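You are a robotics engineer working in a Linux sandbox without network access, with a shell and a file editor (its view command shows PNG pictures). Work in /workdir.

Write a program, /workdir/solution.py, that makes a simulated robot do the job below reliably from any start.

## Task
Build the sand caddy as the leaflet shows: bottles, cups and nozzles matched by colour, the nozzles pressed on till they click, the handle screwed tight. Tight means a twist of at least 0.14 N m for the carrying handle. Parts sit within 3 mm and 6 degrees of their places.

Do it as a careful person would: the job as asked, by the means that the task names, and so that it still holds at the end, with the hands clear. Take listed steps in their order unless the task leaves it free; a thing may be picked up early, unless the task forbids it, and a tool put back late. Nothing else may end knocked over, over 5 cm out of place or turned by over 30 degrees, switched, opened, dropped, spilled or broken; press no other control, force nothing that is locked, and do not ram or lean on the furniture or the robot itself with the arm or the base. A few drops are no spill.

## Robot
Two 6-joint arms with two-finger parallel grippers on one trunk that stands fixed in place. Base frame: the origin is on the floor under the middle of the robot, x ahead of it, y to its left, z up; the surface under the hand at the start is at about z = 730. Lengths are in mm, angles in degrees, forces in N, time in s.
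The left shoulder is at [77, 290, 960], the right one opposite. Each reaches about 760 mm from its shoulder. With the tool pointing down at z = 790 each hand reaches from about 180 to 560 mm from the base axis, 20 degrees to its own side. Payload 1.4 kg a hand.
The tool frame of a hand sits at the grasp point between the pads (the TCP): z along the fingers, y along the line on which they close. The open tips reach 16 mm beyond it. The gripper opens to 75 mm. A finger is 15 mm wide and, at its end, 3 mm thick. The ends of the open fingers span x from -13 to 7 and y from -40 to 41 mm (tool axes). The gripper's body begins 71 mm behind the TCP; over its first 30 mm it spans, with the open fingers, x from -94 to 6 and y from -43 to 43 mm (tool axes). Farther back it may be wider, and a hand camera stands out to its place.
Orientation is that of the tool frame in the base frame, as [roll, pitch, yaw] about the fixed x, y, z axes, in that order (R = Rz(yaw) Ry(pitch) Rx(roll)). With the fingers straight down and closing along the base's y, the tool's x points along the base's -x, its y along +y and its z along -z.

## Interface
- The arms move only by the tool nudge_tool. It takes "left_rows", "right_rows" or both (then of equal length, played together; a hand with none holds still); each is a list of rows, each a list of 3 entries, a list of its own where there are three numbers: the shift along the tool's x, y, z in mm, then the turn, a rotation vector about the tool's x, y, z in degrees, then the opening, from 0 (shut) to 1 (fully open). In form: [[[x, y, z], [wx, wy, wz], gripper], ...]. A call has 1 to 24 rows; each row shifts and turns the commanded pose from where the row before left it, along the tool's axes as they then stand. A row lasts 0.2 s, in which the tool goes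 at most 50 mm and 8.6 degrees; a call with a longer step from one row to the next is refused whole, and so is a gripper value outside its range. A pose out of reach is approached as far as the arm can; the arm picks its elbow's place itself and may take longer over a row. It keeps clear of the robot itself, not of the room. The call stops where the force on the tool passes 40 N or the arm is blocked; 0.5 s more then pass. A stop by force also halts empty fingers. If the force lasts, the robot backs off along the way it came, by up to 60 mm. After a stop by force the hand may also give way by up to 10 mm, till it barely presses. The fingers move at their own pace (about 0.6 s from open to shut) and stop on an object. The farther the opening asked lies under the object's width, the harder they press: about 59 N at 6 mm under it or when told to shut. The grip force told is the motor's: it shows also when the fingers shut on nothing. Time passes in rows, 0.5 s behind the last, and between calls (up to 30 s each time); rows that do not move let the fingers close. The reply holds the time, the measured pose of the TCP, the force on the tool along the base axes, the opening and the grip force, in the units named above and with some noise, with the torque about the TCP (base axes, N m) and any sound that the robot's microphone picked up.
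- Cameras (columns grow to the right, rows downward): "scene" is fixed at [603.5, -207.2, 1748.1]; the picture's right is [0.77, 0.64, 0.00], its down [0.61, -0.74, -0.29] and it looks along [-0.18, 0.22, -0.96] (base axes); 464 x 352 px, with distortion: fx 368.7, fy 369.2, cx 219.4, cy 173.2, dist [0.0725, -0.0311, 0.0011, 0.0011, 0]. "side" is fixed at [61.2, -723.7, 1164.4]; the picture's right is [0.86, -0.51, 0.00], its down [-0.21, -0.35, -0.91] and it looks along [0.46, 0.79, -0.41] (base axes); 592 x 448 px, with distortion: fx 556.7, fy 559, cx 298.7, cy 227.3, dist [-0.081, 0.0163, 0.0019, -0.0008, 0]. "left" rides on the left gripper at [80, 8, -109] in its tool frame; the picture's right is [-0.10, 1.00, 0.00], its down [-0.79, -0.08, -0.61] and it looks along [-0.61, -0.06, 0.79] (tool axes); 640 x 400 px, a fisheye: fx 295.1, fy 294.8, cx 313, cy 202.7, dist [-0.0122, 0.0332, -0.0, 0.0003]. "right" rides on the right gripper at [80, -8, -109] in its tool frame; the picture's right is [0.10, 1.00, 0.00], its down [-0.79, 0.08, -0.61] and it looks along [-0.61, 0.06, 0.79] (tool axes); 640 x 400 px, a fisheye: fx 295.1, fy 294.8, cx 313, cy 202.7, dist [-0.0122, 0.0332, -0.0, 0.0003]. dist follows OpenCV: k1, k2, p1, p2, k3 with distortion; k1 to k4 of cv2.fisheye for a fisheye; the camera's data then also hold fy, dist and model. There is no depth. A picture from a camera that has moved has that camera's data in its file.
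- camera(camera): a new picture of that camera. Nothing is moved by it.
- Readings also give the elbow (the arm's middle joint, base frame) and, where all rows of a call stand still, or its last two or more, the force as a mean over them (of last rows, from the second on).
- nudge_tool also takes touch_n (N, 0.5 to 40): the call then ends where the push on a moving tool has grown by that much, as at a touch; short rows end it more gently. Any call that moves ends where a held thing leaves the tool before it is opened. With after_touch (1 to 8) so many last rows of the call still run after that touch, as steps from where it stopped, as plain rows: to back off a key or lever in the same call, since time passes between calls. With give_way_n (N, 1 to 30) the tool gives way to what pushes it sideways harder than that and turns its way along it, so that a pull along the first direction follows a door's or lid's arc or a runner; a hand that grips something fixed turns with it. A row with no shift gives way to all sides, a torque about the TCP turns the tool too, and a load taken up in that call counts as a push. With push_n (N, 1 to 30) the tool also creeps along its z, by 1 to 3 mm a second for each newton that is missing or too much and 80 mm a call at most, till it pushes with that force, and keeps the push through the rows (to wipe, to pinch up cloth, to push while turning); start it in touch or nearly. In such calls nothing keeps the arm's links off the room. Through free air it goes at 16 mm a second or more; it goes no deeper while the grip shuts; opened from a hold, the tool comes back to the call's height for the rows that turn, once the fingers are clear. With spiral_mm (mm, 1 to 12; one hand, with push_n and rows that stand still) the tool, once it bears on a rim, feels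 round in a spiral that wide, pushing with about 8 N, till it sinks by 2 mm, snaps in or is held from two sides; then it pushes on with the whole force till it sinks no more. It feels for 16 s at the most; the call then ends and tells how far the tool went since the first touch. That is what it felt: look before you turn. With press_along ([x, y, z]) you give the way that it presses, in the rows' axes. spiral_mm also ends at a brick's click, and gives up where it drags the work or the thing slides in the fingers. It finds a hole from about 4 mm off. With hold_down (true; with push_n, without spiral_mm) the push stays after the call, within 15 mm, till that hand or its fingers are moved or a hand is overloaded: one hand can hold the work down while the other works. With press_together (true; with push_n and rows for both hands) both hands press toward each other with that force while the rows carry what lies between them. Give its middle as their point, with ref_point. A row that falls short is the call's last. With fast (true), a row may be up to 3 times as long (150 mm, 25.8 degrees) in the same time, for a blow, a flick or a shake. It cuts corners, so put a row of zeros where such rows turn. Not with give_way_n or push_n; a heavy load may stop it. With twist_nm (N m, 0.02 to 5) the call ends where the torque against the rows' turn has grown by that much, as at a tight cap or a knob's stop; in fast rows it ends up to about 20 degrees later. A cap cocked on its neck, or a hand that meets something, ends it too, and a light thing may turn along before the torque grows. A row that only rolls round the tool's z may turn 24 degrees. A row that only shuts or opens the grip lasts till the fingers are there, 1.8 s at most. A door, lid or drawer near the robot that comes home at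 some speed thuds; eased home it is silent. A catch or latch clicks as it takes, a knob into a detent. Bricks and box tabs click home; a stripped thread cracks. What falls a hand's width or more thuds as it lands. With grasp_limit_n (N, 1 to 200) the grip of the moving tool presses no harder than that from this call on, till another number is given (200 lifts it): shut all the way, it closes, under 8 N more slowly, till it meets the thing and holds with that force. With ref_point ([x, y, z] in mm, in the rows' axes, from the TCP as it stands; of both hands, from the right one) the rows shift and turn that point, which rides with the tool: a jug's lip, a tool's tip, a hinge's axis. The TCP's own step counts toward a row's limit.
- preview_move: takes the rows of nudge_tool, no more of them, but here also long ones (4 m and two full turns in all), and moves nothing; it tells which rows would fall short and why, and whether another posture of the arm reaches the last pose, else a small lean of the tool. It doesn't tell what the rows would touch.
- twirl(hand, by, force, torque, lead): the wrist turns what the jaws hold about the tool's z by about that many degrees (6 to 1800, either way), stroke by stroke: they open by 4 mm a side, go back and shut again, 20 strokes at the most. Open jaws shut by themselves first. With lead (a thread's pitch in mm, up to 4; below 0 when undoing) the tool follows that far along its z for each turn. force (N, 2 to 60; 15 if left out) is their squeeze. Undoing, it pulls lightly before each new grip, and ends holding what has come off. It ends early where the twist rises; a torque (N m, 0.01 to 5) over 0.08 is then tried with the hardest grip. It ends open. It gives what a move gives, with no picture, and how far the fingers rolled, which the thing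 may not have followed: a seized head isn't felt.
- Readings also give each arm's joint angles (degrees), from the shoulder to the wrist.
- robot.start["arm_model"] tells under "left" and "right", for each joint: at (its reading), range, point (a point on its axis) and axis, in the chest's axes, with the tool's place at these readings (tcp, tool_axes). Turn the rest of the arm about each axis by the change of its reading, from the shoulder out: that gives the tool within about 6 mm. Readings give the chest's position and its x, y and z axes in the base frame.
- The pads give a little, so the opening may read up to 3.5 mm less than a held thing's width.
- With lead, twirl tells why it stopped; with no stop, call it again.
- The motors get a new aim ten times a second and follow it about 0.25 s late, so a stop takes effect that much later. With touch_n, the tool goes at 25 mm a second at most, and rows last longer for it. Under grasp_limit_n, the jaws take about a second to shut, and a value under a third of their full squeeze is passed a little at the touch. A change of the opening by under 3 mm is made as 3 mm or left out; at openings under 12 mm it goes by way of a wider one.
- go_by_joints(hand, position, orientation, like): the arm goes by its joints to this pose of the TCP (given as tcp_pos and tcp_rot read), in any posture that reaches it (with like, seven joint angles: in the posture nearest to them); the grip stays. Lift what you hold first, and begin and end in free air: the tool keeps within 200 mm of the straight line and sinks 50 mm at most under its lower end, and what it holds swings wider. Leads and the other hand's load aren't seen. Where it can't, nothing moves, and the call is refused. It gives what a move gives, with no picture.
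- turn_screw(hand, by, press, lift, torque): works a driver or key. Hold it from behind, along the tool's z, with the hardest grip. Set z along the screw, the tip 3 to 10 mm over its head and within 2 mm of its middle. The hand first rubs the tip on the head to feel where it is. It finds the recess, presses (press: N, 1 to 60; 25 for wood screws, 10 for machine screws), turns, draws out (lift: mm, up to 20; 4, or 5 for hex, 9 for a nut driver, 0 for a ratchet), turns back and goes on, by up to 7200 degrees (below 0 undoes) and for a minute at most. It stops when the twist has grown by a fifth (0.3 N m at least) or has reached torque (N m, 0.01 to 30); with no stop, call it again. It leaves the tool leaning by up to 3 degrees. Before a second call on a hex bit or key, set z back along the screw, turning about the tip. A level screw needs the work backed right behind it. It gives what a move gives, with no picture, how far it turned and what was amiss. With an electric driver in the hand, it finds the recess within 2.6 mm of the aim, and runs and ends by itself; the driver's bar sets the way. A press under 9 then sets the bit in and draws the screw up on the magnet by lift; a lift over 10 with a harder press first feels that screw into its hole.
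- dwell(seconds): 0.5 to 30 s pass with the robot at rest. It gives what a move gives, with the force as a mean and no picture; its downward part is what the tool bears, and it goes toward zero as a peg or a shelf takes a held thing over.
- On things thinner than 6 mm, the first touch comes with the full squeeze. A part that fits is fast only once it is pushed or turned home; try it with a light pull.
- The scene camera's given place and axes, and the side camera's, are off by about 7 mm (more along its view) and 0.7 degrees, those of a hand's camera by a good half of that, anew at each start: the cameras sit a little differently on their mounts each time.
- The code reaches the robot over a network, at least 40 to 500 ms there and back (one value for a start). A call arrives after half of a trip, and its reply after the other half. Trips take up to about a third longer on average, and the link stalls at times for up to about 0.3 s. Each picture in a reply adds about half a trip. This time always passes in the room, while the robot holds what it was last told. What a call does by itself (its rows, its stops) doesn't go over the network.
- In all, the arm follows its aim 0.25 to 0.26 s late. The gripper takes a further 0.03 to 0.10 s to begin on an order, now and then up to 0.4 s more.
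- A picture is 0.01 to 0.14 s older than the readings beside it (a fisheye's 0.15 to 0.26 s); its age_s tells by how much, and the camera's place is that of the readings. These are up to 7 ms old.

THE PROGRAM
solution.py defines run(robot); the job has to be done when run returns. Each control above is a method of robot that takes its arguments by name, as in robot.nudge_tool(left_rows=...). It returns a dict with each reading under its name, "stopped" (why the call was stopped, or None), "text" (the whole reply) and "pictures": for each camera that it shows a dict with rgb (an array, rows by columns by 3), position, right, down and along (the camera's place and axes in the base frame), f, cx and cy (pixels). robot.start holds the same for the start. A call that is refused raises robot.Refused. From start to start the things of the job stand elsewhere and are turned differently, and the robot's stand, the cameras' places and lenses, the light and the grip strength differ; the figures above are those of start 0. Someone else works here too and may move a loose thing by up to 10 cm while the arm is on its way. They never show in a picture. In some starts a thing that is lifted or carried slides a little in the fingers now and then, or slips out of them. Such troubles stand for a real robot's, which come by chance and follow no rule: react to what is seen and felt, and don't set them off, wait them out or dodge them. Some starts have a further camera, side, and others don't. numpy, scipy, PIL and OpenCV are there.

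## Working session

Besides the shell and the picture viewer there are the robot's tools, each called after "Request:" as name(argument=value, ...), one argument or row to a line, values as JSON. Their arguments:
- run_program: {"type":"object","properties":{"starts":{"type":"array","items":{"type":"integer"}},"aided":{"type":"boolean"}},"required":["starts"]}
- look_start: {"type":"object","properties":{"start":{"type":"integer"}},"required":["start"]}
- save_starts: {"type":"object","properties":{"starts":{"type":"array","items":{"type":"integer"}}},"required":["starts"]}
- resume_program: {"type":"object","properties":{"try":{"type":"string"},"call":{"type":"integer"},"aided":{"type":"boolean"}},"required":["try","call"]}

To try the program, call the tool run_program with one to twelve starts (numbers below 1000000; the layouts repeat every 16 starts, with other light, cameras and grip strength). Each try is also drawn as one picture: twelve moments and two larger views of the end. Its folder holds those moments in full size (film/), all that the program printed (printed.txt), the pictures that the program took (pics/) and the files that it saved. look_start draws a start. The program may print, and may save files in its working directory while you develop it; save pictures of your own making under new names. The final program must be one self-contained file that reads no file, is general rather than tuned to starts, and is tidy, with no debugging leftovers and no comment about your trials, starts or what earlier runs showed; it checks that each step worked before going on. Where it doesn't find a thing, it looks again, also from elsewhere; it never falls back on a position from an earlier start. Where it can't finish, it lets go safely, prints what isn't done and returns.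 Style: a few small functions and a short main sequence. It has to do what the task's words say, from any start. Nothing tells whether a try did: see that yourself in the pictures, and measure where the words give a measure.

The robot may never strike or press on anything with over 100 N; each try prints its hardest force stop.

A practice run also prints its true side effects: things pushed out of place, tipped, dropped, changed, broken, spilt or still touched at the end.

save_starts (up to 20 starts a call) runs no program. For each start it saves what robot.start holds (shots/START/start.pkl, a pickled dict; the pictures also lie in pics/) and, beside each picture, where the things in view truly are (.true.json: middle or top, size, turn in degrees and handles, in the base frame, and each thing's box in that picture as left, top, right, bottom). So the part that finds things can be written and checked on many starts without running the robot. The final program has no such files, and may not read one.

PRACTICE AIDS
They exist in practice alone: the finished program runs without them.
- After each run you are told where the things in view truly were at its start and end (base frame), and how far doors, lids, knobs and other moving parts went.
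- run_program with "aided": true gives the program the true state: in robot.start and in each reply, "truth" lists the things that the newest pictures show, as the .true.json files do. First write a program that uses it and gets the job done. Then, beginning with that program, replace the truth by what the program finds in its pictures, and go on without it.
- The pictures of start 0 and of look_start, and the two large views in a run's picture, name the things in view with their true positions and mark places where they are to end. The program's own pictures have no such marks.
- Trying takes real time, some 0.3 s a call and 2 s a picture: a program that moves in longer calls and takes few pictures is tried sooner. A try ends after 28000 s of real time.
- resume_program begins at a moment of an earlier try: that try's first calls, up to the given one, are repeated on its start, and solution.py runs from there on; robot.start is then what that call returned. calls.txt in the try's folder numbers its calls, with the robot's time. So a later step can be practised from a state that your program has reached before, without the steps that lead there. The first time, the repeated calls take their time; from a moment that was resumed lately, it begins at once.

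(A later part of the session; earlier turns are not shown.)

Request:
run_program(
  starts=[118,119,120,121,122,123,124,125,126,127,128,129],
)

```text
start 118: the program ran to its end; ended at 799 s after 601 calls; force stops 0; side effects: none; picture: runs/054_start118/film.png
truly, at the start (base frame, mm): caddy foot middle [461.0, 25.0, 747.0], turned -76.0 degrees; red sand bottle middle [503.0, 227.0, 772.0], turned -140.0 degrees; yellow sand bottle middle [503.0, 415.0, 772.0], turned -65.0 degrees; green sand bottle middle [505.0, 321.0, 772.0], turned -90.0 degrees; blue sand bottle middle [311.0, 332.0, 768.0], turned -59.0 degrees; purple sand bottle middle [419.0, 275.0, 772.0], turned -65.0 degrees; red nozzle middle [483.0, -246.0, 749.0], turned -97.0 degrees; yellow nozzle middle [387.0, -321.0, 749.0], turned -97.0 degrees; green nozzle middle [409.0, -152.0, 749.0], turned -97.0 degrees; blue nozzle middle [400.0, -236.0, 749.0], turned -97.0 degrees; purple nozzle middle [492.0, -161.0, 749.0], turned -97.0 degrees; carrying handle middle [471.0, -340.0, 812.0], turned -97.0 degrees; nozzle tray middle [443.0, -245.0, 738.0], turned -97.0 degrees; bottle tray middle [463.0, 321.0, 737.0], turned -90.0 degrees; caddy leaflet middle [727.0, 51.0, 863.0], turned -95.0 degrees; batik mat middle [681.0, -292.0, 754.0], its own corners [[761.0, -251.0, 731.0], [679.0, -390.0, 733.0], [738.0, -340.0, 754.0], [622.0, -224.0, 731.0]], 22% lying open
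truly, at the end (base frame, mm): caddy foot middle [317.0, 6.0, 747.0], turned -68.0 degrees; red sand bottle middle [265.0, -14.0, 782.0], turned 172.0 degrees; yellow sand bottle middle [320.0, -50.0, 782.0], turned -114.0 degrees; green sand bottle middle [371.0, -8.0, 782.0], turned -138.0 degrees; blue sand bottle middle [347.0, 53.0, 782.0], turned -108.0 degrees; purple sand bottle middle [281.0, 49.0, 782.0], turned -110.0 degrees; red nozzle middle [265.0, -14.0, 827.0], turned -71.0 degrees; yellow nozzle middle [320.0, -50.0, 827.0], turned -51.0 degrees; green nozzle middle [371.0, -8.0, 827.0], turned -77.0 degrees; blue nozzle middle [347.0, 53.0, 827.0], turned -55.0 degrees; purple nozzle middle [281.0, 49.0, 827.0], turned -57.0 degrees; carrying handle middle [317.0, 6.0, 829.0], turned -44.0 degrees; nozzle tray middle [443.0, -245.0, 738.0], turned -97.0 degrees; bottle tray middle [463.0, 321.0, 737.0], turned -90.0 degrees; batik mat middle [681.0, -292.0, 754.0], its own corners [[761.0, -251.0, 731.0], [679.0, -390.0, 733.0], [738.0, -340.0, 754.0], [622.0, -224.0, 731.0]], 22% lying open
The sand caddy is built.

start 119: the program ran to its end; ended at 811 s after 603 calls; force stops 0; side effects: none; picture: runs/054_start119/film.png
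truly, at the start (base frame, mm): caddy foot middle [453.0, -96.0, 747.0], turned 148.0 degrees; red sand bottle middle [503.0, 127.0, 772.0], turned -140.0 degrees; yellow sand bottle middle [503.0, 315.0, 772.0], turned -65.0 degrees; green sand bottle middle [505.0, 221.0, 772.0], turned -90.0 degrees; blue sand bottle middle [278.0, 258.0, 768.0], turned 77.0 degrees; purple sand bottle middle [419.0, 175.0, 772.0], turned -65.0 degrees; red nozzle middle [486.0, -373.0, 749.0], turned -94.0 degrees; yellow nozzle middle [394.0, -453.0, 749.0], turned -94.0 degrees; green nozzle middle [407.0, -284.0, 749.0], turned -94.0 degrees; blue nozzle middle [402.0, -368.0, 749.0], turned -94.0 degrees; purple nozzle middle [490.0, -288.0, 749.0], turned -94.0 degrees; carrying handle middle [479.0, -467.0, 812.0], turned -94.0 degrees; bottle tray middle [463.0, 221.0, 737.0], turned -90.0 degrees; nozzle tray middle [446.0, -375.0, 738.0], turned -94.0 degrees
truly, at the end (base frame, mm): caddy foot middle [319.0, -37.0, 747.0], turned 148.0 degrees; red sand bottle middle [348.0, 9.0, 782.0], turned -165.0 degrees; yellow sand bottle middle [283.0, 7.0, 782.0], turned -160.0 degrees; green sand bottle middle [266.0, -58.0, 782.0], turned -179.0 degrees; blue sand bottle middle [322.0, -93.0, 782.0], turned 94.0 degrees; purple sand bottle middle [372.0, -51.0, 782.0], turned -93.0 degrees; red nozzle middle [348.0, 9.0, 827.0], turned -97.0 degrees; yellow nozzle middle [283.0, 7.0, 827.0], turned -15.0 degrees; green nozzle middle [266.0, -58.0, 827.0], turned -47.0 degrees; blue nozzle middle [322.0, -93.0, 827.0], turned -24.0 degrees; purple nozzle middle [372.0, -51.0, 827.0], turned -57.0 degrees; carrying handle middle [319.0, -37.0, 829.0], turned -28.0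 degrees; nozzle tray middle [446.0, -375.0, 738.0], turned -94.0 degrees; bottle tray middle [463.0, 221.0, 737.0], turned -90.0 degrees; batik mat middle [680.0, -392.0, 754.0], its own corners [[761.0, -351.0, 731.0], [679.0, -490.0, 733.0], [738.0, -440.0, 754.0], [622.0, -324.0, 731.0]], 22% lying open; teal t-shirt middle [701.0, 295.0, 762.0], its own corners (two of the hem, then the upper outer ends) [[622.0, 290.0, 731.0], [694.0, 299.0, 731.0], [750.0, 197.0, 731.0], [646.0, 372.0, 731.0]], the middle of its top edge [785.0, 273.0, 735.0], 20% lying open
The sand caddy is built.

start 120: the program ran to its end; ended at 905 s after 662 calls; force stops 0; side effects: none; picture: runs/054_start120/film.png
truly, at the start (base frame, mm): caddy foot middle [464.0, 32.0, 747.0], turned 7.0 degrees; red sand bottle middle [484.0, 225.0, 772.0], turned -144.0 degrees; yellow sand bottle middle [499.0, 413.0, 772.0], turned -69.0 degrees; green sand bottle middle [494.0, 319.0, 772.0], turned -94.0 degrees; blue sand bottle middle [431.0, 394.0, 772.0], turned -137.0 degrees; purple sand bottle middle [404.0, 280.0, 772.0], turned -69.0 degrees; red nozzle middle [487.0, -248.0, 749.0], turned -89.0 degrees; yellow nozzle middle [403.0, -337.0, 749.0], turned -89.0 degrees; green nozzle middle [400.0, -167.0, 749.0], turned -89.0 degrees; blue nozzle middle [403.0, -251.0, 749.0], turned -89.0 degrees; purple nozzle middle [483.0, -163.0, 749.0], turned -89.0 degrees; carrying handle middle [490.0, -343.0, 812.0], turned -89.0 degrees; bottle tray middle [452.0, 322.0, 737.0], turned -94.0 degrees; nozzle tray middle [447.0, -254.0, 738.0], turned -89.0 degrees; caddy leaflet middle [696.0, 30.0, 863.0], turned -91.0 degrees; teal t-shirt middle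 [701.0, 395.0, 762.0], its own corners (two of the hem, then the upper outer ends) [[622.0, 390.0, 731.0], [694.0, 399.0, 731.0], [750.0, 297.0, 731.0], [646.0, 472.0, 731.0]], the middle of its top edge [785.0, 373.0, 735.0], 20% lying open
truly, at the end (base frame, mm): caddy foot middle [310.0, 25.0, 747.0], turned 3.0 degrees; red sand bottle middle [314.0, -31.0, 782.0], turned -166.0 degrees; yellow sand bottle middle [364.0, 10.0, 782.0], turned -165.0 degrees; green sand bottle middle [340.0, 72.0, 782.0], turned -138.0 degrees; blue sand bottle middle [275.0, 69.0, 782.0], turned 122.0 degrees; purple sand bottle middle [257.0, 5.0, 782.0], turned -121.0 degrees; red nozzle middle [314.0, -31.0, 828.0], turned -89.0 degrees; yellow nozzle middle [364.0, 10.0, 827.0], turned -36.0 degrees; green nozzle middle [340.0, 72.0, 827.0], turned -55.0 degrees; blue nozzle middle [274.0, 69.0, 827.0], turned -56.0 degrees; purple nozzle middle [257.0, 5.0, 827.0], turned -49.0 degrees; carrying handle middle [310.0, 25.0, 829.0], turned -30.0 degrees; bottle tray middle [452.0, 322.0, 737.0], turned -94.0 degrees; nozzle tray middle [447.0, -254.0, 738.0], turned -89.0 degrees; batik mat middle [681.0, -292.0, 754.0], its own corners [[761.0, -251.0, 731.0], [679.0, -390.0, 733.0], [738.0, -340.0, 754.0], [622.0, -224.0, 731.0]], 22% lying open
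Trying again: the yellow bottle has slipped
The sand caddy is built.

start 121: the program ran to its end; ended at 1092 s after 647 calls; force stops 0; side effects: none; picture: runs/054_start121/film.png
truly, at the start (base frame, mm): caddy foot middle [448.0, -19.0, 747.0], turned -60.0 degrees; red sand bottle middle [499.0, 162.0, 772.0], turned -144.0 degrees; yellow sand bottle middle [511.0, 350.0, 772.0], turned -69.0 degrees; green sand bottle middle [507.0, 256.0, 772.0], turned -94.0 degrees; blue sand bottle middle [398.0, 316.0, 772.0], turned 71.0 degrees; purple sand bottle middle [418.0, 215.0, 772.0], turned -69.0 degrees; red nozzle middle [490.0, -303.0, 749.0], turned -94.0 degrees; yellow nozzle middle [399.0, -385.0, 749.0], turned -94.0 degrees; green nozzle middle [411.0, -215.0, 749.0], turned -94.0 degrees; blue nozzle middle [407.0, -299.0, 749.0], turned -94.0 degrees; purple nozzle middle [494.0, -219.0, 749.0], turned -94.0 degrees; carrying handle middle [484.0, -398.0, 812.0], turned -94.0 degrees; nozzle tray middle [450.0, -306.0, 738.0], turned -94.0 degrees; bottle tray middle [465.0, 258.0, 737.0], turned -94.0 degrees; caddy leaflet middle [720.0, -25.0, 863.0], turned -91.0 degrees; batik mat middle [680.0, -342.0, 754.0], its own corners [[761.0, -301.0, 731.0], [679.0, -440.0, 733.0], [738.0, -390.0, 754.0], [622.0, -274.0, 731.0]], 22% lying open
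truly, at the end (base frame, mm): caddy foot middle [314.0, 3.0, 747.0], turned -63.0 degrees; red sand bottle middle [264.0, -23.0, 782.0], turned 157.0 degrees; yellow sand bottle middle [323.0, -52.0, 782.0], turned -107.0 degrees; green sand bottle middle [369.0, -6.0, 782.0], turned -132.0 degrees; blue sand bottle middle [339.0, 54.0, 782.0], turned 49.0 degrees; purple sand bottle middle [274.0, 42.0, 782.0], turned -107.0 degrees; red nozzle middle [265.0, -24.0, 828.0], turned -80.0 degrees; yellow nozzle middle [323.0, -52.0, 827.0], turned -38.0 degrees; green nozzle middle [369.0, -6.0, 827.0], turned -62.0 degrees; blue nozzle middle [339.0, 54.0, 827.0], turned -60.0 degrees; purple nozzle middle [274.0, 42.0, 827.0], turned -47.0 degrees; carrying handle middle [314.0, 3.0, 829.0], turned -32.0 degrees; nozzle tray middle [450.0, -306.0, 738.0], turned -94.0 degrees; bottle tray middle [465.0, 258.0, 737.0], turned -94.0 degrees; batik mat middle [680.0, -342.0, 754.0], its own corners [[761.0, -301.0, 731.0], [679.0, -440.0, 733.0], [738.0, -390.0, 754.0], [622.0, -274.0, 731.0]], 22% lying open
Trying again: the purple bottle has slipped
The sand caddy is built.

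start 122: the program ran to its end; ended at 978 s after 582 calls; force stops 0; side effects: none; picture: runs/054_start122/film.png
truly, at the start (base frame, mm): caddy foot middle [482.0, 63.0, 747.0], turned -88.0 degrees; red sand bottle middle [502.0, 217.0, 772.0], turned -141.0 degrees; yellow sand bottle middle [505.0, 404.0, 772.0], turned -66.0 degrees; green sand bottle middle [505.0, 310.0, 772.0], turned -91.0 degrees; blue sand bottle middle [223.0, 341.0, 768.0], turned 93.0 degrees; purple sand bottle middle [418.0, 266.0, 772.0], turned -66.0 degrees; red nozzle middle [500.0, -277.0, 749.0], turned -94.0 degrees; yellow nozzle middle [408.0, -358.0, 749.0], turned -94.0 degrees; green nozzle middle [420.0, -188.0, 749.0], turned -94.0 degrees; blue nozzle middle [416.0, -272.0, 749.0], turned -94.0 degrees; purple nozzle middle [503.0, -192.0, 749.0], turned -94.0 degrees; carrying handle middle [494.0, -371.0, 812.0], turned -94.0 degrees; bottle tray middle [463.0, 311.0, 737.0], turned -91.0 degrees; nozzle tray middle [460.0, -279.0, 738.0], turned -94.0 degrees; caddy leaflet middle [730.0, 31.0, 863.0], turned -91.0 degrees
truly, at the end (base frame, mm): caddy foot middle [316.0, 31.0, 747.0], turned -84.0 degrees; red sand bottle middle [259.0, 25.0, 782.0], turned 156.0 degrees; yellow sand bottle middle [303.0, -24.0, 782.0], turned -131.0 degrees; green sand bottle middle [364.0, 4.0, 782.0], turned -137.0 degrees; blue sand bottle middle [357.0, 68.0, 782.0], turned 43.0 degrees; purple sand bottle middle [293.0, 83.0, 782.0], turned -103.0 degrees; red nozzle middle [259.0, 25.0, 827.0], turned -77.0 degrees; yellow nozzle middle [303.0, -24.0, 827.0], turned -34.0 degrees; green nozzle middle [364.0, 4.0, 827.0], turned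 -65.0 degrees; blue nozzle middle [357.0, 68.0, 827.0], turned -67.0 degrees; purple nozzle middle [293.0, 83.0, 827.0], turned -47.0 degrees; carrying handle middle [316.0, 31.0, 829.0], turned -31.0 degrees; nozzle tray middle [460.0, -279.0, 738.0], turned -94.0 degrees; bottle tray middle [463.0, 311.0, 737.0], turned -91.0 degrees; batik mat middle [681.0, -292.0, 754.0], its own corners [[761.0, -251.0, 731.0], [679.0, -390.0, 733.0], [738.0, -340.0, 754.0], [622.0, -224.0, 731.0]], 22% lying open
The sand caddy is built.

start 123: the program ran to its end; ended at 1007 s after 586 calls; force stops 0; side effects: none; picture: runs/054_start123/film.png
truly, at the start (base frame, mm): caddy foot middle [492.0, 79.0, 747.0], turned 44.0 degrees; red sand bottle middle [548.0, 270.0, 772.0], turned -136.0 degrees; yellow sand bottle middle [535.0, 458.0, 772.0], turned -61.0 degrees; green sand bottle middle [543.0, 364.0, 772.0], turned -86.0 degrees; blue sand bottle middle [353.0, 439.0, 768.0], turned 173.0 degrees; purple sand bottle middle [461.0, 312.0, 772.0], turned -61.0 degrees; red nozzle middle [554.0, -197.0, 749.0], turned -87.0 degrees; yellow nozzle middle [473.0, -288.0, 749.0], turned -87.0 degrees; green nozzle middle [464.0, -118.0, 749.0], turned -87.0 degrees; blue nozzle middle [470.0, -202.0, 749.0], turned -87.0 degrees; purple nozzle middle [547.0, -112.0, 749.0], turned -87.0 degrees; carrying handle middle [559.0, -292.0, 812.0], turned -87.0 degrees; nozzle tray middle [514.0, -204.0, 738.0], turned -87.0 degrees; bottle tray middle [501.0, 361.0, 737.0], turned -86.0 degrees; batik mat middle [731.0, -242.0, 754.0], its own corners [[811.0, -201.0, 731.0], [729.0, -340.0, 733.0], [788.0, -290.0, 754.0], [672.0, -174.0,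 731.0]], 22% lying open; caddy leaflet middle [748.0, 67.0, 863.0], turned -90.0 degrees
truly, at the end (base frame, mm): caddy foot middle [323.0, 40.0, 747.0], turned 52.0 degrees; red sand bottle middle [367.0, 6.0, 782.0], turned 143.0 degrees; yellow sand bottle middle [368.0, 70.0, 782.0], turned -116.0 degrees; green sand bottle middle [306.0, 94.0, 782.0], turned -154.0 degrees; blue sand bottle middle [266.0, 42.0, 782.0], turned 96.0 degrees; purple sand bottle middle [302.0, -14.0, 782.0], turned -115.0 degrees; red nozzle middle [367.0, 6.0, 827.0], turned -93.0 degrees; yellow nozzle middle [368.0, 70.0, 827.0], turned -38.0 degrees; green nozzle middle [306.0, 94.0, 827.0], turned -52.0 degrees; blue nozzle middle [266.0, 42.0, 827.0], turned -61.0 degrees; purple nozzle middle [302.0, -14.0, 827.0], turned -57.0 degrees; carrying handle middle [323.0, 40.0, 829.0], turned -35.0 degrees; bottle tray middle [501.0, 361.0, 737.0], turned -86.0 degrees; nozzle tray middle [514.0, -204.0, 738.0], turned -87.0 degrees
The sand caddy is built.

start 124: the program ran to its end; ended at 809 s after 563 calls; force stops 0; side effects: none; picture: runs/054_start124/film.png
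truly, at the start (base frame, mm): caddy foot middle [465.0, 28.0, 747.0], turned -9.0 degrees; red sand bottle middle [503.0, 234.0, 772.0], turned -141.0 degrees; yellow sand bottle middle [507.0, 422.0, 772.0], turned -66.0 degrees; green sand bottle middle [507.0, 328.0, 772.0], turned -91.0 degrees; blue sand bottle middle [418.0, 366.0, 772.0], turned -143.0 degrees; purple sand bottle middle [420.0, 283.0, 772.0], turned -66.0 degrees; red nozzle middle [495.0, -277.0, 749.0], turned -92.0 degrees; yellow nozzle middle [406.0, -361.0, 749.0], turned -92.0 degrees; green nozzle middle [413.0, -191.0, 749.0], turned -92.0 degrees; blue nozzle middle [411.0, -275.0, 749.0], turned -92.0 degrees; purple nozzle middle [496.0, -192.0, 749.0], turned -92.0 degrees; carrying handle middle [492.0, -372.0, 812.0], turned -92.0 degrees; nozzle tray middle [455.0, -281.0, 738.0], turned -92.0 degrees; bottle tray middle [465.0, 329.0, 737.0], turned -91.0 degrees; caddy leaflet middle [680.0, 50.0, 863.0], turned -89.0 degrees
truly, at the end (base frame, mm): caddy foot middle [318.0, 14.0, 747.0], turned -9.0 degrees; red sand bottle middle [308.0, -41.0, 782.0], turned 174.0 degrees; yellow sand bottle middle [367.0, -11.0, 782.0], turned -125.0 degrees; green sand bottle middle [356.0, 54.0, 782.0], turned -133.0 degrees; blue sand bottle middle [292.0, 64.0, 782.0], turned 162.0 degrees; purple sand bottle middle [262.0, 5.0, 782.0], turned -118.0 degrees; red nozzle middle [308.0, -41.0, 827.0], turned -88.0 degrees; yellow nozzle middle [367.0, -11.0, 827.0], turned -37.0 degrees; green nozzle middle [356.0, 54.0, 827.0], turned -58.0 degrees; blue nozzle middle [292.0, 64.0, 827.0], turned -56.0 degrees; purple nozzle middle [262.0, 5.0, 827.0], turned -47.0 degrees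; carrying handle middle [318.0, 14.0, 829.0], turned -30.0 degrees; nozzle tray middle [455.0, -281.0, 738.0], turned -92.0 degrees; bottle tray middle [465.0, 329.0, 737.0], turned -91.0 degrees; batik mat middle [681.0, -292.0, 754.0], its own corners [[761.0, -251.0, 731.0], [679.0, -390.0, 733.0], [738.0, -340.0, 754.0], [622.0, -224.0, 731.0]], 22% lying open
The sand caddy is built.

start 125: the program ran to its end; ended at 831 s after 597 calls; force stops 0; side effects: none; picture: runs/054_start125/film.png
truly, at the start (base frame, mm): caddy foot middle [446.0, -69.0, 747.0], turned 55.0 degrees; red sand bottle middle [501.0, 116.0, 772.0], turned -140.0 degrees; yellow sand bottle middle [500.0, 304.0, 772.0], turned -65.0 degrees; green sand bottle middle [503.0, 210.0, 772.0], turned -90.0 degrees; blue sand bottle middle [352.0, 256.0, 768.0], turned 27.0 degrees; purple sand bottle middle [417.0, 164.0, 772.0], turned -65.0 degrees; red nozzle middle [487.0, -366.0, 749.0], turned -88.0 degrees; yellow nozzle middle [404.0, -455.0, 749.0], turned -88.0 degrees; green nozzle middle [399.0, -286.0, 749.0], turned -88.0 degrees; blue nozzle middle [403.0, -369.0, 749.0], turned -88.0 degrees; purple nozzle middle [482.0, -281.0, 749.0], turned -88.0 degrees; carrying handle middle [490.0, -461.0, 812.0], turned -88.0 degrees; nozzle tray middle [447.0, -372.0, 738.0], turned -88.0 degrees; bottle tray middle [461.0, 210.0, 737.0], turned -90.0 degrees; batik mat middle [680.0, -392.0, 754.0], its own corners [[761.0, -351.0, 731.0], [679.0, -490.0, 733.0], [738.0, -440.0, 754.0], [622.0, -324.0, 731.0]], 22% lying open
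truly, at the end (base frame, mm): caddy foot middle [318.0, -33.0, 747.0], turned 57.0 degrees; red sand bottle middle [363.0, -63.0, 782.0], turned 172.0 degrees; yellow sand bottle middle [360.0, 2.0, 782.0], turned -110.0 degrees; green sand bottle middle [297.0, 19.0, 782.0], turned -128.0 degrees; blue sand bottle middle [261.0, -36.0, 782.0], turned -23.0 degrees; purple sand bottle middle [303.0, -87.0, 782.0], turned -102.0 degrees; red nozzle middle [363.0, -63.0, 827.0], turned -102.0 degrees; yellow nozzle middle [360.0, 2.0, 827.0], turned -37.0 degrees; green nozzle middle [297.0, 19.0, 827.0], turned -36.0 degrees; blue nozzle middle [261.0, -36.0, 827.0], turned -4.0 degrees; purple nozzle middle [303.0, -87.0, 827.0], turned -49.0 degrees; carrying handle middle [318.0, -33.0, 829.0], turned -22.0 degrees; nozzle tray middle [447.0, -372.0, 738.0], turned -88.0 degrees; bottle tray middle [461.0, 210.0, 737.0], turned -90.0 degrees; batik mat middle [680.0, -392.0, 754.0], its own corners [[761.0, -351.0, 731.0], [679.0, -490.0, 733.0], [738.0, -440.0, 754.0], [622.0, -324.0, 731.0]], 22% lying open
The sand caddy is built.

start 126: the program ran to its end; ended at 807 s after 568 calls; force stops 0; side effects: none; picture: runs/054_start126/film.png
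truly, at the start (base frame, mm): caddy foot middle [449.0, -41.0, 747.0], turned 151.0 degrees; red sand bottle middle [503.0, 157.0, 772.0], turned -140.0 degrees; yellow sand bottle middle [505.0, 345.0, 772.0], turned -65.0 degrees; green sand bottle middle [506.0, 251.0, 772.0], turned -90.0 degrees; blue sand bottle middle [227.0, 301.0, 768.0], turned -118.0 degrees; purple sand bottle middle [420.0, 206.0, 772.0], turned -65.0 degrees; red nozzle middle [489.0, -320.0, 749.0], turned -88.0 degrees; yellow nozzle middle [406.0, -410.0, 749.0], turned -88.0 degrees; green nozzle middle [401.0, -240.0, 749.0], turned -88.0 degrees; blue nozzle middle [405.0, -324.0, 749.0], turned -88.0 degrees; purple nozzle middle [483.0, -235.0, 749.0], turned -88.0 degrees; carrying handle middle [492.0, -415.0, 812.0], turned -88.0 degrees; nozzle tray middle [449.0, -327.0, 738.0], turned -88.0 degrees; bottle tray middle [464.0, 252.0, 737.0], turned -90.0 degrees; batik mat middle [680.0, -342.0, 754.0], its own corners [[761.0, -301.0, 731.0], [679.0, -440.0, 733.0], [738.0, -390.0, 754.0], [622.0, -274.0, 731.0]], 22% lying open
truly, at the end (base frame, mm): caddy foot middle [316.0, -29.0, 747.0], turned 153.0 degrees; red sand bottle middle [342.0, 22.0, 782.0], turned -168.0 degrees; yellow sand bottle middle [276.0, 12.0, 782.0], turned -164.0 degrees; green sand bottle middle [267.0, -54.0, 782.0], turned -144.0 degrees; blue sand bottle middle [324.0, -85.0, 782.0], turned 104.0 degrees; purple sand bottle middle [371.0, -38.0, 782.0], turned -99.0 degrees; red nozzle middle [342.0, 22.0, 827.0], turned -75.0 degrees; yellow nozzle middle [276.0, 12.0, 827.0], turned -14.0 degrees; green nozzle middle [267.0, -54.0, 827.0], turned -47.0 degrees; blue nozzle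 middle [324.0, -85.0, 827.0], turned -23.0 degrees; purple nozzle middle [371.0, -38.0, 827.0], turned -56.0 degrees; carrying handle middle [316.0, -29.0, 829.0], turned -25.0 degrees; nozzle tray middle [449.0, -327.0, 738.0], turned -88.0 degrees; bottle tray middle [464.0, 252.0, 737.0], turned -90.0 degrees; batik mat middle [680.0, -342.0, 754.0], its own corners [[761.0, -301.0, 731.0], [679.0, -440.0, 733.0], [738.0, -390.0, 754.0], [622.0, -274.0, 731.0]], 22% lying open
The sand caddy is built.

start 127: the program ran to its end; ended at 831 s after 586 calls; force stops 0; side effects: none; picture: runs/054_start127/film.png
truly, at the start (base frame, mm): caddy foot middle [458.0, 30.0, 747.0], turned -95.0 degrees; red sand bottle middle [503.0, 227.0, 772.0], turned -140.0 degrees; yellow sand bottle middle [503.0, 415.0, 772.0], turned -65.0 degrees; green sand bottle middle [505.0, 321.0, 772.0], turned -90.0 degrees; blue sand bottle middle [285.0, 365.0, 768.0], turned 141.0 degrees; purple sand bottle middle [419.0, 275.0, 772.0], turned -65.0 degrees; red nozzle middle [483.0, -258.0, 749.0], turned -98.0 degrees; yellow nozzle middle [385.0, -332.0, 749.0], turned -98.0 degrees; green nozzle middle [410.0, -164.0, 749.0], turned -98.0 degrees; blue nozzle middle [399.0, -247.0, 749.0], turned -98.0 degrees; purple nozzle middle [492.0, -173.0, 749.0], turned -98.0 degrees; carrying handle middle [469.0, -352.0, 812.0], turned -98.0 degrees; nozzle tray middle [442.0, -257.0, 738.0], turned -98.0 degrees; bottle tray middle [463.0, 321.0, 737.0], turned -90.0 degrees; batik mat middle [681.0, -292.0, 754.0], its own corners [[761.0, -251.0, 731.0], [679.0, -390.0, 733.0], [738.0, -340.0, 754.0], [622.0, -224.0, 731.0]], 22% lying open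; teal t-shirt middle [701.0, 395.0, 762.0], its own corners (two of the hem, then the upper outer ends) [[622.0, 390.0, 731.0], [694.0, 399.0, 731.0], [750.0, 297.0, 731.0], [646.0, 472.0, 731.0]], the middle of its top edge [785.0, 373.0, 735.0], 20% lying open
truly, at the end (base frame, mm): caddy foot middle [320.0, 20.0, 747.0], turned -93.0 degrees; red sand bottle middle [264.0, 23.0, 782.0], turned 155.0 degrees; yellow sand bottle middle [299.0, -32.0, 782.0], turned -136.0 degrees; green sand bottle middle [363.0, -15.0, 782.0], turned -140.0 degrees; blue sand bottle middle [368.0, 50.0, 782.0], turned 66.0 degrees; purple sand bottle middle [306.0, 75.0, 782.0], turned -105.0 degrees; red nozzle middle [264.0, 23.0, 829.0], turned -87.0 degrees; yellow nozzle middle [299.0, -32.0, 827.0], turned -45.0 degrees; green nozzle middle [363.0, -15.0, 827.0], turned -76.0 degrees; blue nozzle middle [368.0, 50.0, 828.0], turned -57.0 degrees; purple nozzle middle [306.0, 75.0, 827.0], turned -57.0 degrees; carrying handle middle [320.0, 20.0, 829.0], turned -41.0 degrees; bottle tray middle [463.0, 321.0, 737.0], turned -90.0 degrees; nozzle tray middle [442.0, -257.0, 738.0], turned -98.0 degrees; teal t-shirt middle [701.0, 395.0, 762.0], its own corners (two of the hem, then the upper outer ends) [[622.0, 390.0, 731.0], [694.0, 399.0, 731.0], [750.0, 297.0, 731.0], [646.0, 472.0, 731.0]], the middle of its top edge [785.0, 373.0, 735.0], 20% lying open
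The sand caddy is built.

start 128: the program ran to its end; ended at 1007 s after 594 calls; force stops 0; side effects: none; picture: runs/054_start128/film.png
truly, at the start (base frame, mm): caddy foot middle [512.0, 38.0, 747.0], turned 28.0 degrees; red sand bottle middle [553.0, 227.0, 772.0], turned -140.0 degrees; yellow sand bottle middle [553.0, 415.0, 772.0], turned -65.0 degrees; green sand bottle middle [555.0, 321.0, 772.0], turned -90.0 degrees; blue sand bottle middle [295.0, 350.0, 768.0], turned 129.0 degrees; purple sand bottle middle [469.0, 275.0, 772.0], turned -65.0 degrees; red nozzle middle [532.0, -252.0, 749.0], turned -94.0 degrees; yellow nozzle middle [440.0, -332.0, 749.0], turned -94.0 degrees; green nozzle middle [454.0, -163.0, 749.0], turned -94.0 degrees; blue nozzle middle [448.0, -247.0, 749.0], turned -94.0 degrees; purple nozzle middle [536.0, -167.0, 749.0], turned -94.0 degrees; carrying handle middle [525.0, -347.0, 812.0], turned -94.0 degrees; nozzle tray middle [492.0, -254.0, 738.0], turned -94.0 degrees; bottle tray middle [513.0, 321.0, 737.0], turned -90.0 degrees; batik mat middle [731.0, -292.0, 754.0], its own corners [[811.0, -251.0, 731.0], [729.0, -390.0, 733.0], [788.0, -340.0, 754.0], [672.0, -224.0, 731.0]], 22% lying open
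truly, at the end (base frame, mm): caddy foot middle [319.0, 23.0, 747.0], turned 26.0 degrees; red sand bottle middle [343.0, -28.0, 782.0], turned -141.0 degrees; yellow sand bottle middle [374.0, 31.0, 782.0], turned -119.0 degrees; green sand bottle middle [327.0, 78.0, 782.0], turned -112.0 degrees; blue sand bottle middle [269.0, 48.0, 782.0], turned 47.0 degrees; purple sand bottle middle [278.0, -16.0, 782.0], turned -116.0 degrees; red nozzle middle [343.0, -28.0, 827.0], turned -95.0 degrees; yellow nozzle middle [374.0, 31.0, 827.0], turned -41.0 degrees; green nozzle middle [327.0, 78.0, 828.0], turned -57.0 degrees; blue nozzle middle [269.0, 48.0, 827.0], turned -62.0 degrees; purple nozzle middle [278.0, -16.0, 827.0], turned -56.0 degrees; carrying handle middle [319.0, 23.0, 829.0], turned -36.0 degrees; nozzle tray middle [492.0, -254.0, 738.0], turned -94.0 degrees; bottle tray middle [513.0, 321.0, 737.0], turned -90.0 degrees
The sand caddy is built.

start 129: the program ran to its end; ended at 986 s after 636 calls; force stops 0; side effects: none; picture: runs/054_start129/film.png
truly, at the start (base frame, mm): caddy foot middle [526.0, -56.0, 747.0], turned 85.0 degrees; red sand bottle middle [562.0, 167.0, 772.0], turned -137.0 degrees; yellow sand bottle middle [551.0, 354.0, 772.0], turned -62.0 degrees; green sand bottle middle [558.0, 261.0, 772.0], turned -87.0 degrees; blue sand bottle middle [453.0, 319.0, 772.0], turned 74.0 degrees; purple sand bottle middle [475.0, 210.0, 772.0], turned -62.0 degrees; red nozzle middle [553.0, -314.0, 749.0], turned -90.0 degrees; yellow nozzle middle [467.0, -401.0, 749.0], turned -90.0 degrees; green nozzle middle [468.0, -231.0, 749.0], turned -90.0 degrees; blue nozzle middle [469.0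, -315.0, 749.0], turned -90.0 degrees; purple nozzle middle [551.0, -229.0, 749.0], turned -90.0 degrees; carrying handle middle [553.0, -409.0, 812.0], turned -90.0 degrees; bottle tray middle [516.0, 258.0, 737.0], turned -87.0 degrees; nozzle tray middle [513.0, -319.0, 738.0], turned -90.0 degrees
truly, at the end (base frame, mm): caddy foot middle [315.0, -26.0, 747.0], turned 83.0 degrees; red sand bottle middle [371.0, -32.0, 782.0], turned -168.0 degrees; yellow sand bottle middle [338.0, 25.0, 782.0], turned -92.0 degrees; green sand bottle middle [273.0, 12.0, 782.0], turned -174.0 degrees; blue sand bottle middle [266.0, -52.0, 782.0], turned -27.0 degrees; purple sand bottle middle [325.0, -81.0, 782.0], turned -104.0 degrees; red nozzle middle [371.0, -32.0, 827.0], turned -87.0 degrees; yellow nozzle middle [338.0, 25.0, 827.0], turned -28.0 degrees; green nozzle middle [273.0, 12.0, 827.0], turned -44.0 degrees; blue nozzle middle [266.0, -52.0, 827.0], turned -17.0 degrees; purple nozzle middle [325.0, -81.0, 827.0], turned -14.0 degrees; carrying handle middle [315.0, -26.0, 829.0], turned -31.0 degrees; nozzle tray middle [513.0, -319.0, 738.0], turned -90.0 degrees; bottle tray middle [516.0, 258.0, 737.0], turned -87.0 degrees
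The sand caddy is built.
```

```bash
cd /workdir; ls runs/054_start127; ls runs/054_start127/pics | tail -30 | tr '\n' ' '; sed -n 440,500p runs/054_start127/calls.txt | tr '\n' ';' | cut -c1-2000
```

```text
calls.txt
film
film.png
pics
printed.txt
solution.py
401_right.json 401_right.png 404_right.json 404_right.png 426_right.json 426_right.png 430_right.json 430_right.png 439_right.json 439_right.png 442_right.json 442_right.png 462_right.json 462_right.png 467_right.json 467_right.png 474_right.json 474_right.png 477_right.json 477_right.png 510_right.json 510_right.png 514_right.json 514_right.png 523_right.json 523_right.png 526_right.json 526_right.png 637_right.json 637_right.png 440 583.9 s nudge_tool;441 585.1 s nudge_tool;442 586.6 s nudge_tool;443 587.8 s nudge_tool;444 588.9 s nudge_tool;445 590.0 s nudge_tool;446 591.2 s nudge_tool;447 592.7 s nudge_tool;448 593.9 s nudge_tool;449 595.0 s nudge_tool;450 596.1 s nudge_tool;451 597.3 s nudge_tool;452 598.8 s nudge_tool;453 600.0 s nudge_tool;454 601.4 s nudge_tool;455 602.9 s nudge_tool;456 604.3 s nudge_tool;457 605.8 s nudge_tool;458 607.2 s nudge_tool;459 608.9 s nudge_tool;460 610.1 s nudge_tool;461 611.6 s nudge_tool;462 612.4 s nudge_tool;463 612.6 s camera;464 613.5 s preview_move;465 618.6 s nudge_tool;466 619.4 s nudge_tool;467 619.6 s camera;468 621.8 s nudge_tool;469 622.9 s nudge_tool;470 624.6 s nudge_tool;471 625.9 s nudge_tool;472 626.1 s preview_move;473 631.3 s nudge_tool;474 632.1 s nudge_tool;475 632.2 s camera;476 634.3 s nudge_tool;477 635.2 s nudge_tool;478 635.3 s camera;479 637.0 s nudge_tool;480 638.0 s nudge_tool;481 639.1 s nudge_tool;482 640.2 s nudge_tool;483 641.3 s nudge_tool;484 642.6 s nudge_tool;485 644.0 s nudge_tool;486 645.3 s nudge_tool;487 646.3 s nudge_tool;488 647.4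 s nudge_tool;489 648.4 s nudge_tool;490 649.5 s nudge_tool;491 651.0 s nudge_tool;492 652.6 s nudge_tool;493 653.9 s nudge_tool;494 657.5 s nudge_tool;495 659.6 s nudge_tool;496 660.8 s nudge_tool;497 663.2 s nudge_tool;498 665.3 s nudge_tool;499 667.3 s nudge_tool;500 669.2 s nudge_tool;
```

View /workdir/runs/054_start127/film.png

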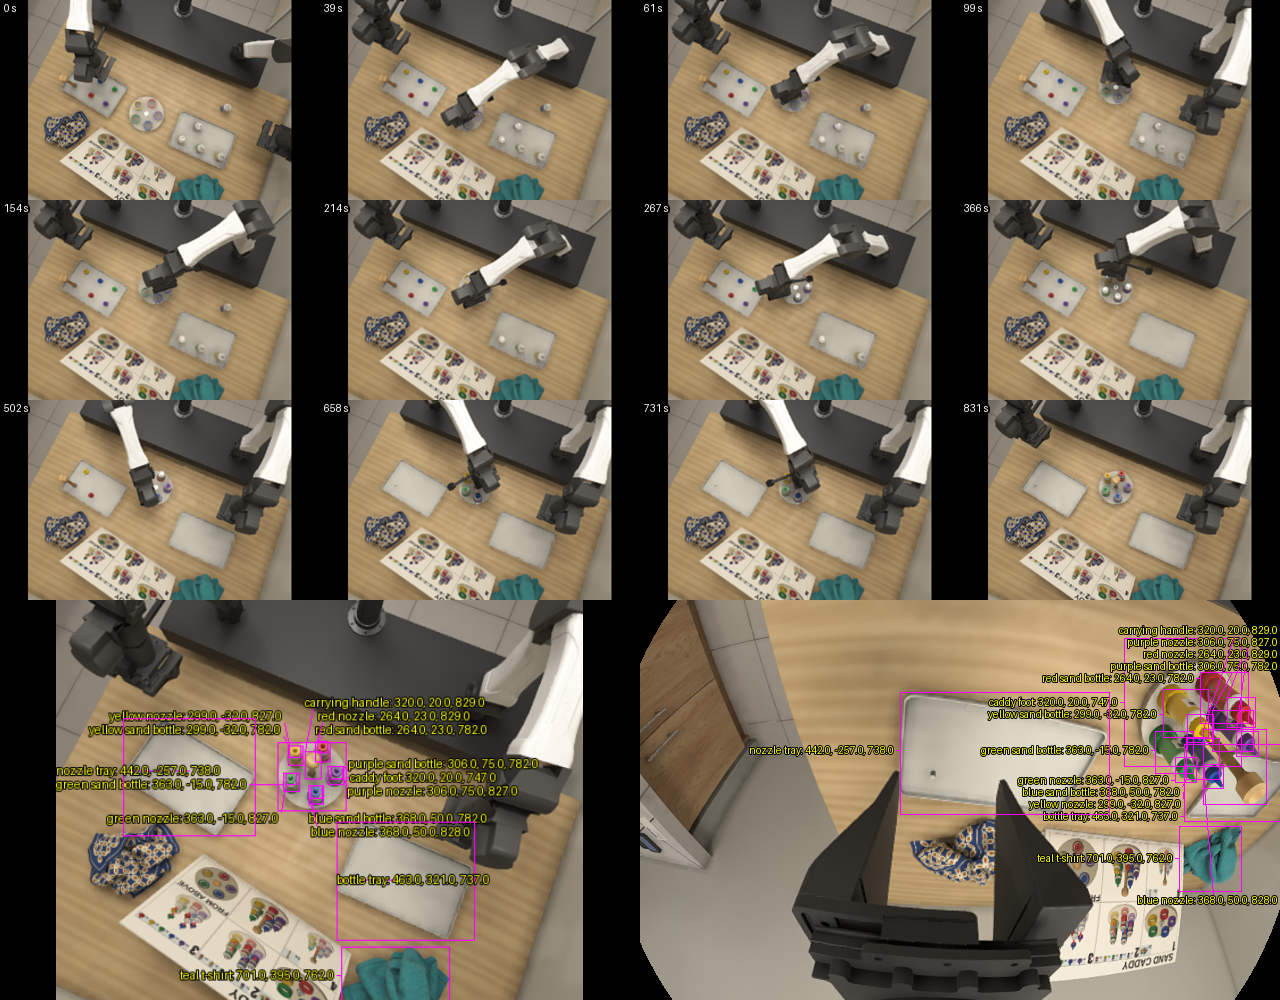

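```bash
cd /workdir && sed -n 417,445p runs/054_start127/calls.txt | awk '{printf "%s:%s:%s ", $1,$2,substr($4,1,3)}'; echo; sed -n 462,530p runs/054_start127/calls.txt | awk '{printf "%s:%s:%s ", $1,$2,substr($4,1,3)}'; echo; grep -h "^PLACED.*nozzle" runs/05[013]_*/dev.txt | sed -E 's/.*t [0-9.]+ \(\[[^,]*,[^,]*, ([0-9.]+)\], [^,]*, ([0-9]+),.*base.*/\1 tilt \2/' | sort | uniq -c; echo "import sys; sys.path.insert(0,'/workdir'); from full import run" > solution.py
```

```text
417:553.9:cam 418:554.5:pre 419:558.7:nud 420:559.5:nud 421:559.7:cam 422:561.8:nud 423:563.1:nud 424:564.3:nud 425:564.5:pre 426:569.3:nud 427:570.1:nud 428:570.3:cam 429:572.2:nud 430:573.0:nud 431:573.1:cam 432:574.8:nud 433:575.9:nud 434:576.9:nud 435:578.4:nud 436:579.6:nud 437:580.6:nud 438:581.7:nud 439:582.8:nud 440:583.9:nud 441:585.1:nud 442:586.6:nud 443:587.8:nud 444:588.9:nud 445:590.0:nud 
462:612.4:nud 463:612.6:cam 464:613.5:pre 465:618.6:nud 466:619.4:nud 467:619.6:cam 468:621.8:nud 469:622.9:nud 470:624.6:nud 471:625.9:nud 472:626.1:pre 473:631.3:nud 474:632.1:nud 475:632.2:cam 476:634.3:nud 477:635.2:nud 478:635.3:cam 479:637.0:nud 480:638.0:nud 481:639.1:nud 482:640.2:nud 483:641.3:nud 484:642.6:nud 485:644.0:nud 486:645.3:nud 487:646.3:nud 488:647.4:nud 489:648.4:nud 490:649.5:nud 491:651.0:nud 492:652.6:nud 493:653.9:nud 494:657.5:nud 495:659.6:nud 496:660.8:nud 497:663.2:nud 498:665.3:nud 499:667.3:nud 500:669.2:nud 501:671.2:nud 502:673.1:nud 503:674.4:nud 504:679.9:nud 505:681.1:nud 506:682.2:nud 507:683.2:nud 508:685.3:nud 509:686.5:nud 510:688.4:nud 511:690.5:nud 512:692.3:nud 513:694.4:nud 514:696.3:nud 515:698.1:nud 516:699.4:nud 517:704.8:nud 518:706.1:nud 519:707.1:nud 520:708.2:nud 521:709.3:nud 522:711.3:nud 523:712.6:nud 524:714.4:nud 525:716.5:nud 526:718.3:nud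 527:720.2:nud 528:722.3:nud 529:724.1:nud 530:725.4:nud 
    157 827.0 tilt 0
      3 828.0 tilt 0
     14 828.0 tilt 1
      1 828.0 tilt 2
```

Request:
run_program(
  starts=[127],
  aided=true,
)

```text
start 127: the program ran to its end; ended at 836 s after 590 calls; force stops 0; side effects: none; picture: runs/055_start127/film.png
truly, at the start (base frame, mm): caddy foot middle [458.0, 30.0, 747.0], turned -95.0 degrees; red sand bottle middle [503.0, 227.0, 772.0], turned -140.0 degrees; yellow sand bottle middle [503.0, 415.0, 772.0], turned -65.0 degrees; green sand bottle middle [505.0, 321.0, 772.0], turned -90.0 degrees; blue sand bottle middle [285.0, 365.0, 768.0], turned 141.0 degrees; purple sand bottle middle [419.0, 275.0, 772.0], turned -65.0 degrees; red nozzle middle [483.0, -258.0, 749.0], turned -98.0 degrees; yellow nozzle middle [385.0, -332.0, 749.0], turned -98.0 degrees; green nozzle middle [410.0, -164.0, 749.0], turned -98.0 degrees; blue nozzle middle [399.0, -247.0, 749.0], turned -98.0 degrees; purple nozzle middle [492.0, -173.0, 749.0], turned -98.0 degrees; carrying handle middle [469.0, -352.0, 812.0], turned -98.0 degrees; nozzle tray middle [442.0, -257.0, 738.0], turned -98.0 degrees; bottle tray middle [463.0, 321.0, 737.0], turned -90.0 degrees; batik mat middle [681.0, -292.0, 754.0], its own corners [[761.0, -251.0, 731.0], [679.0, -390.0, 733.0], [738.0, -340.0, 754.0], [622.0, -224.0, 731.0]], 22% lying open; teal t-shirt middle [701.0, 395.0, 762.0], its own corners (two of the hem, then the upper outer ends) [[622.0, 390.0, 731.0], [694.0, 399.0, 731.0], [750.0, 297.0, 731.0], [646.0, 472.0, 731.0]], the middle of its top edge [785.0, 373.0, 735.0], 20% lying open
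truly, at the end (base frame, mm): caddy foot middle [318.0, 19.0, 747.0], turned -93.0 degrees; red sand bottle middle [261.0, 22.0, 782.0], turned 153.0 degrees; yellow sand bottle middle [298.0, -33.0, 782.0], turned -136.0 degrees; green sand bottle middle [360.0, -17.0, 782.0], turned -141.0 degrees; blue sand bottle middle [364.0, 49.0, 782.0], turned 65.0 degrees; purple sand bottle middle [303.0, 73.0, 782.0], turned -105.0 degrees; red nozzle middle [261.0, 22.0, 828.0], turned -87.0 degrees; yellow nozzle middle [298.0, -33.0, 827.0], turned -45.0 degrees; green nozzle middle [360.0, -17.0, 827.0], turned -76.0 degrees; blue nozzle middle [364.0, 49.0, 827.0], turned -56.0 degrees; purple nozzle middle [303.0, 73.0, 828.0], turned -57.0 degrees; carrying handle middle [318.0, 19.0, 829.0], turned -41.0 degrees; bottle tray middle [463.0, 321.0, 737.0], turned -90.0 degrees; nozzle tray middle [442.0, -257.0, 738.0], turned -98.0 degrees; teal t-shirt middle [701.0, 395.0, 762.0], its own corners (two of the hem, then the upper outer ends) [[622.0, 390.0, 731.0], [694.0, 399.0, 731.0], [750.0, 297.0, 731.0], [646.0, 472.0, 731.0]], the middle of its top edge [785.0, 373.0, 735.0], 20% lying open
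The sand caddy is built.
```

```bash
cd /workdir && sed -n 530,560p runs/054_start127/calls.txt | awk '{printf "%s:%s:%s ", $1,$2,substr($4,1,3)}'; echo; awk '/^GRIP red nozzle/{p=1} p{print} /^PLACED red nozzle/{exit}' runs/055_start127/dev.txt | grep -v "glide call" | cut -c1-200; echo; for d in runs/05[0135]_*; do awk -v d=$d '/^PICK_UP/{n=0;name=$2" "$3} /push \[ *-0\. +-0\. +-(10|16|21|26|30|34)\.\]/{n++} /^PLACED.*nozzle/{print n}' $d/dev.txt; done | sort -n | uniq -c
```

```text
530:725.4:nud 531:730.8:nud 532:732.1:nud 533:733.1:nud 534:734.2:nud 535:736.3:nud 536:737.5:nud 537:739.6:nud 538:741.4:nud 539:743.4:nud 540:745.3:nud 541:747.1:nud 542:749.0:nud 543:750.3:nud 544:755.7:nud 545:757.0:nud 546:758.0:nud 547:759.1:nud 548:761.1:nud 549:762.4:nud 550:764.2:nud 551:766.3:nud 552:768.4:nud 553:770.4:nud 554:772.8:nud 555:774.7:nud 556:775.9:nud 557:781.4:nud 558:782.7:nud 559:783.7:nud 560:784.8:nud 
GRIP red nozzle call 435 right est (array([ 502.33, -250.21,  747.5 ]), 0) true ([483.0, -258.0, 749.0], -98.0, 0, [734.0, 765.0])
   grip -> True call 441 est (array([ 502.97, -250.82,  747.5 ]), 0) true ([483.0, -257.0, 750.0], -98.0, 0, [734.0, 765.0]) tool 46 12
   pick_up -> True call 442 est (array([ 502.36, -250.78,  771.9 ]), 0) true ([482.0, -258.0, 774.0], -98.0, 0, [758.0, 789.0]) tool 46 12
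   fit 81 call 446 red nozzle:1.00 red bottle:0.52 foot:0.76 moved [-0.49  0.19  1.16 -0.23  0.33 -0.31 -0.13 -0.74  0.35 -0.07] pass [-0.02 -0.09 -0.05] 0.1s
   fit 82 call 449 red nozzle:0.95 red bottle:0.63 foot:0.83 moved [-0.3   0.01  0.27  0.   -0.01  0.34  0.9   0.06 -0.31 -0.07] pass [-0.03  0.02 -0.04] 0.1s
   push [-0.  -0.  -2.5] call 455 now at [-4.9   2.17  7.87] F [-1.2 -1.6  0.5] T [0.02 0.06 0.01] open 23.5
   push [-0. -0. -5.] call 455 now at [-4.9   2.17  7.87] F [-1.2 -1.6  0.5] T [0.02 0.06 0.01] open 23.5
LOWER red nozzle call 456 aim [-0.   5.   8.8] at [-1.49  5.14  6.77] sunk 1.55 lean 0.1 F [ 0.  -0.8  3.2]
   push [-0.  -0.  -2.5] call 462 now at [0.67 1.74 9.37] F [ 0.6 -0.2 -0.6] T [ 0.   -0.02  0.01] open 23.5
   push [-0. -0. -5.] call 462 now at [0.67 1.74 9.37] F [ 0.6 -0.2 -0.6] T [ 0.   -0.02  0.01] open 23.5
LOWER red nozzle call 463 aim [-0.5 -0.   8.8] at [-1.32  0.71  7.02] sunk 1.48 lean 0.3 F [1.5 1.2 2. ]
   push [ -0.  -0. -10.] call 463 now at [-1.31 -0.74  7.02] F [1.5 1.2 2. ] T [-0.02  0.02  0.01] open 23.5
   push [ -0.  -0. -16.] call 464 now at [-1.11 -1.    4.14] F [0.6 1.2 8. ] T [-0.06  0.   -0.02] open 23.5
   push [ -0.  -0. -21.] call 465 now at [-1.32 -1.46  1.44] F [ 1.5  0.9 14.7] T [-0.11 -0.03  0.  ] open 23.5
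   !! 466 nudge_tool None ['heard: snap']
   fit 83 call 471 red nozzle:1.00 foot:0.77 moved [ 0.72  0.53 -0.28  0.85  0.14] pass [ 0.07 -0.08  0.15] 0.1s
PLACED red nozzle call 471 t 620.8 ([261.0, 22.0, 828.0], -87.0, 1, [812.0, 844.0]) base ([261.0, 22.0, 782.0], 153.0, 0, [744.0, 821.0])

     18 2
    162 3
```

```bash
cd /workdir && cat > solution.py <<'EOF'
def run(robot):
    s=robot.start
    print({k:s.get(k) for k in ('t','right_tcp_pos','right_tcp_rot','right_wrist_force','right_opening')},[l for l in s['text'].split('\n') if 'heard' in l])
    for t in robot.camera(camera='right').get('truth') or []:
        if t['name'].startswith('red'): print(t['name'],t['centre'],t['yaw'],t['tilt'],t['foot_top_z'])
EOF
```

```text
(no output)
```

Request:
resume_program(
  try="054_start127",
  call=456,
  aided=true,
)

```text
start 127: the program ran to its end; ended at 605 s after 1 calls; force stops 0; side effects: caddy nozzle red is still touched; picture: runs/056_start127/film.png
truly, at the start (base frame, mm): caddy foot middle [458.0, 30.0, 747.0], turned -95.0 degrees; red sand bottle middle [503.0, 227.0, 772.0], turned -140.0 degrees; yellow sand bottle middle [503.0, 415.0, 772.0], turned -65.0 degrees; green sand bottle middle [505.0, 321.0, 772.0], turned -90.0 degrees; blue sand bottle middle [285.0, 365.0, 768.0], turned 141.0 degrees; purple sand bottle middle [419.0, 275.0, 772.0], turned -65.0 degrees; red nozzle middle [483.0, -258.0, 749.0], turned -98.0 degrees; yellow nozzle middle [385.0, -332.0, 749.0], turned -98.0 degrees; green nozzle middle [410.0, -164.0, 749.0], turned -98.0 degrees; blue nozzle middle [399.0, -247.0, 749.0], turned -98.0 degrees; purple nozzle middle [492.0, -173.0, 749.0], turned -98.0 degrees; carrying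 handle middle [469.0, -352.0, 812.0], turned -98.0 degrees; nozzle tray middle [442.0, -257.0, 738.0], turned -98.0 degrees; bottle tray middle [463.0, 321.0, 737.0], turned -90.0 degrees; batik mat middle [681.0, -292.0, 754.0], its own corners [[761.0, -251.0, 731.0], [679.0, -390.0, 733.0], [738.0, -340.0, 754.0], [622.0, -224.0, 731.0]], 22% lying open; teal t-shirt middle [701.0, 395.0, 762.0], its own corners (two of the hem, then the upper outer ends) [[622.0, 390.0, 731.0], [694.0, 399.0, 731.0], [750.0, 297.0, 731.0], [646.0, 472.0, 731.0]], the middle of its top edge [785.0, 373.0, 735.0], 20% lying open
truly, at the end (base frame, mm): caddy foot middle [320.0, 20.0, 747.0], turned -93.0 degrees; red sand bottle middle [264.0, 23.0, 782.0], turned 155.0 degrees; yellow sand bottle middle [299.0, -32.0, 782.0], turned -136.0 degrees; green sand bottle middle [363.0, -15.0, 782.0], turned -140.0 degrees; blue sand bottle middle [368.0, 50.0, 782.0], turned 66.0 degrees; purple sand bottle middle [306.0, 75.0, 782.0], turned -105.0 degrees; red nozzle middle [264.0, 23.0, 833.0], turned -87.0 degrees; yellow nozzle middle [299.0, -32.0, 827.0], turned -45.0 degrees; green nozzle middle [363.0, -15.0, 827.0], turned -76.0 degrees; blue nozzle middle [368.0, 50.0, 828.0], turned -57.0 degrees; purple nozzle middle [306.0, 75.0, 827.0], turned -57.0 degrees; carrying handle middle [469.0, -351.0, 812.0], turned -98.0 degrees; bottle tray middle [463.0, 321.0, 737.0], turned -90.0 degrees; nozzle tray middle [442.0, -257.0, 738.0], turned -98.0 degrees; teal t-shirt middle [701.0, 395.0, 762.0], its own corners (two of the hem, then the upper outer ends) [[622.0, 390.0, 731.0], [694.0, 399.0, 731.0], [750.0, 297.0, 731.0], [646.0, 472.0, 731.0]], the middle of its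 top edge [785.0, 373.0, 735.0], 20% lying open
{'t': 604.3, 'right_tcp_pos': [262.7, 27.3, 835.4], 'right_tcp_rot': [177.2, 14.7, -125.6], 'right_wrist_force': [0.7, 0.3, 9.2], 'right_opening': 23.7} []
red sand bottle [264.0, 23.0, 782.0] 155.0 0 [744.0, 821.0]
red nozzle [264.0, 23.0, 833.0] -87.0 0 [818.0, 849.0]
```

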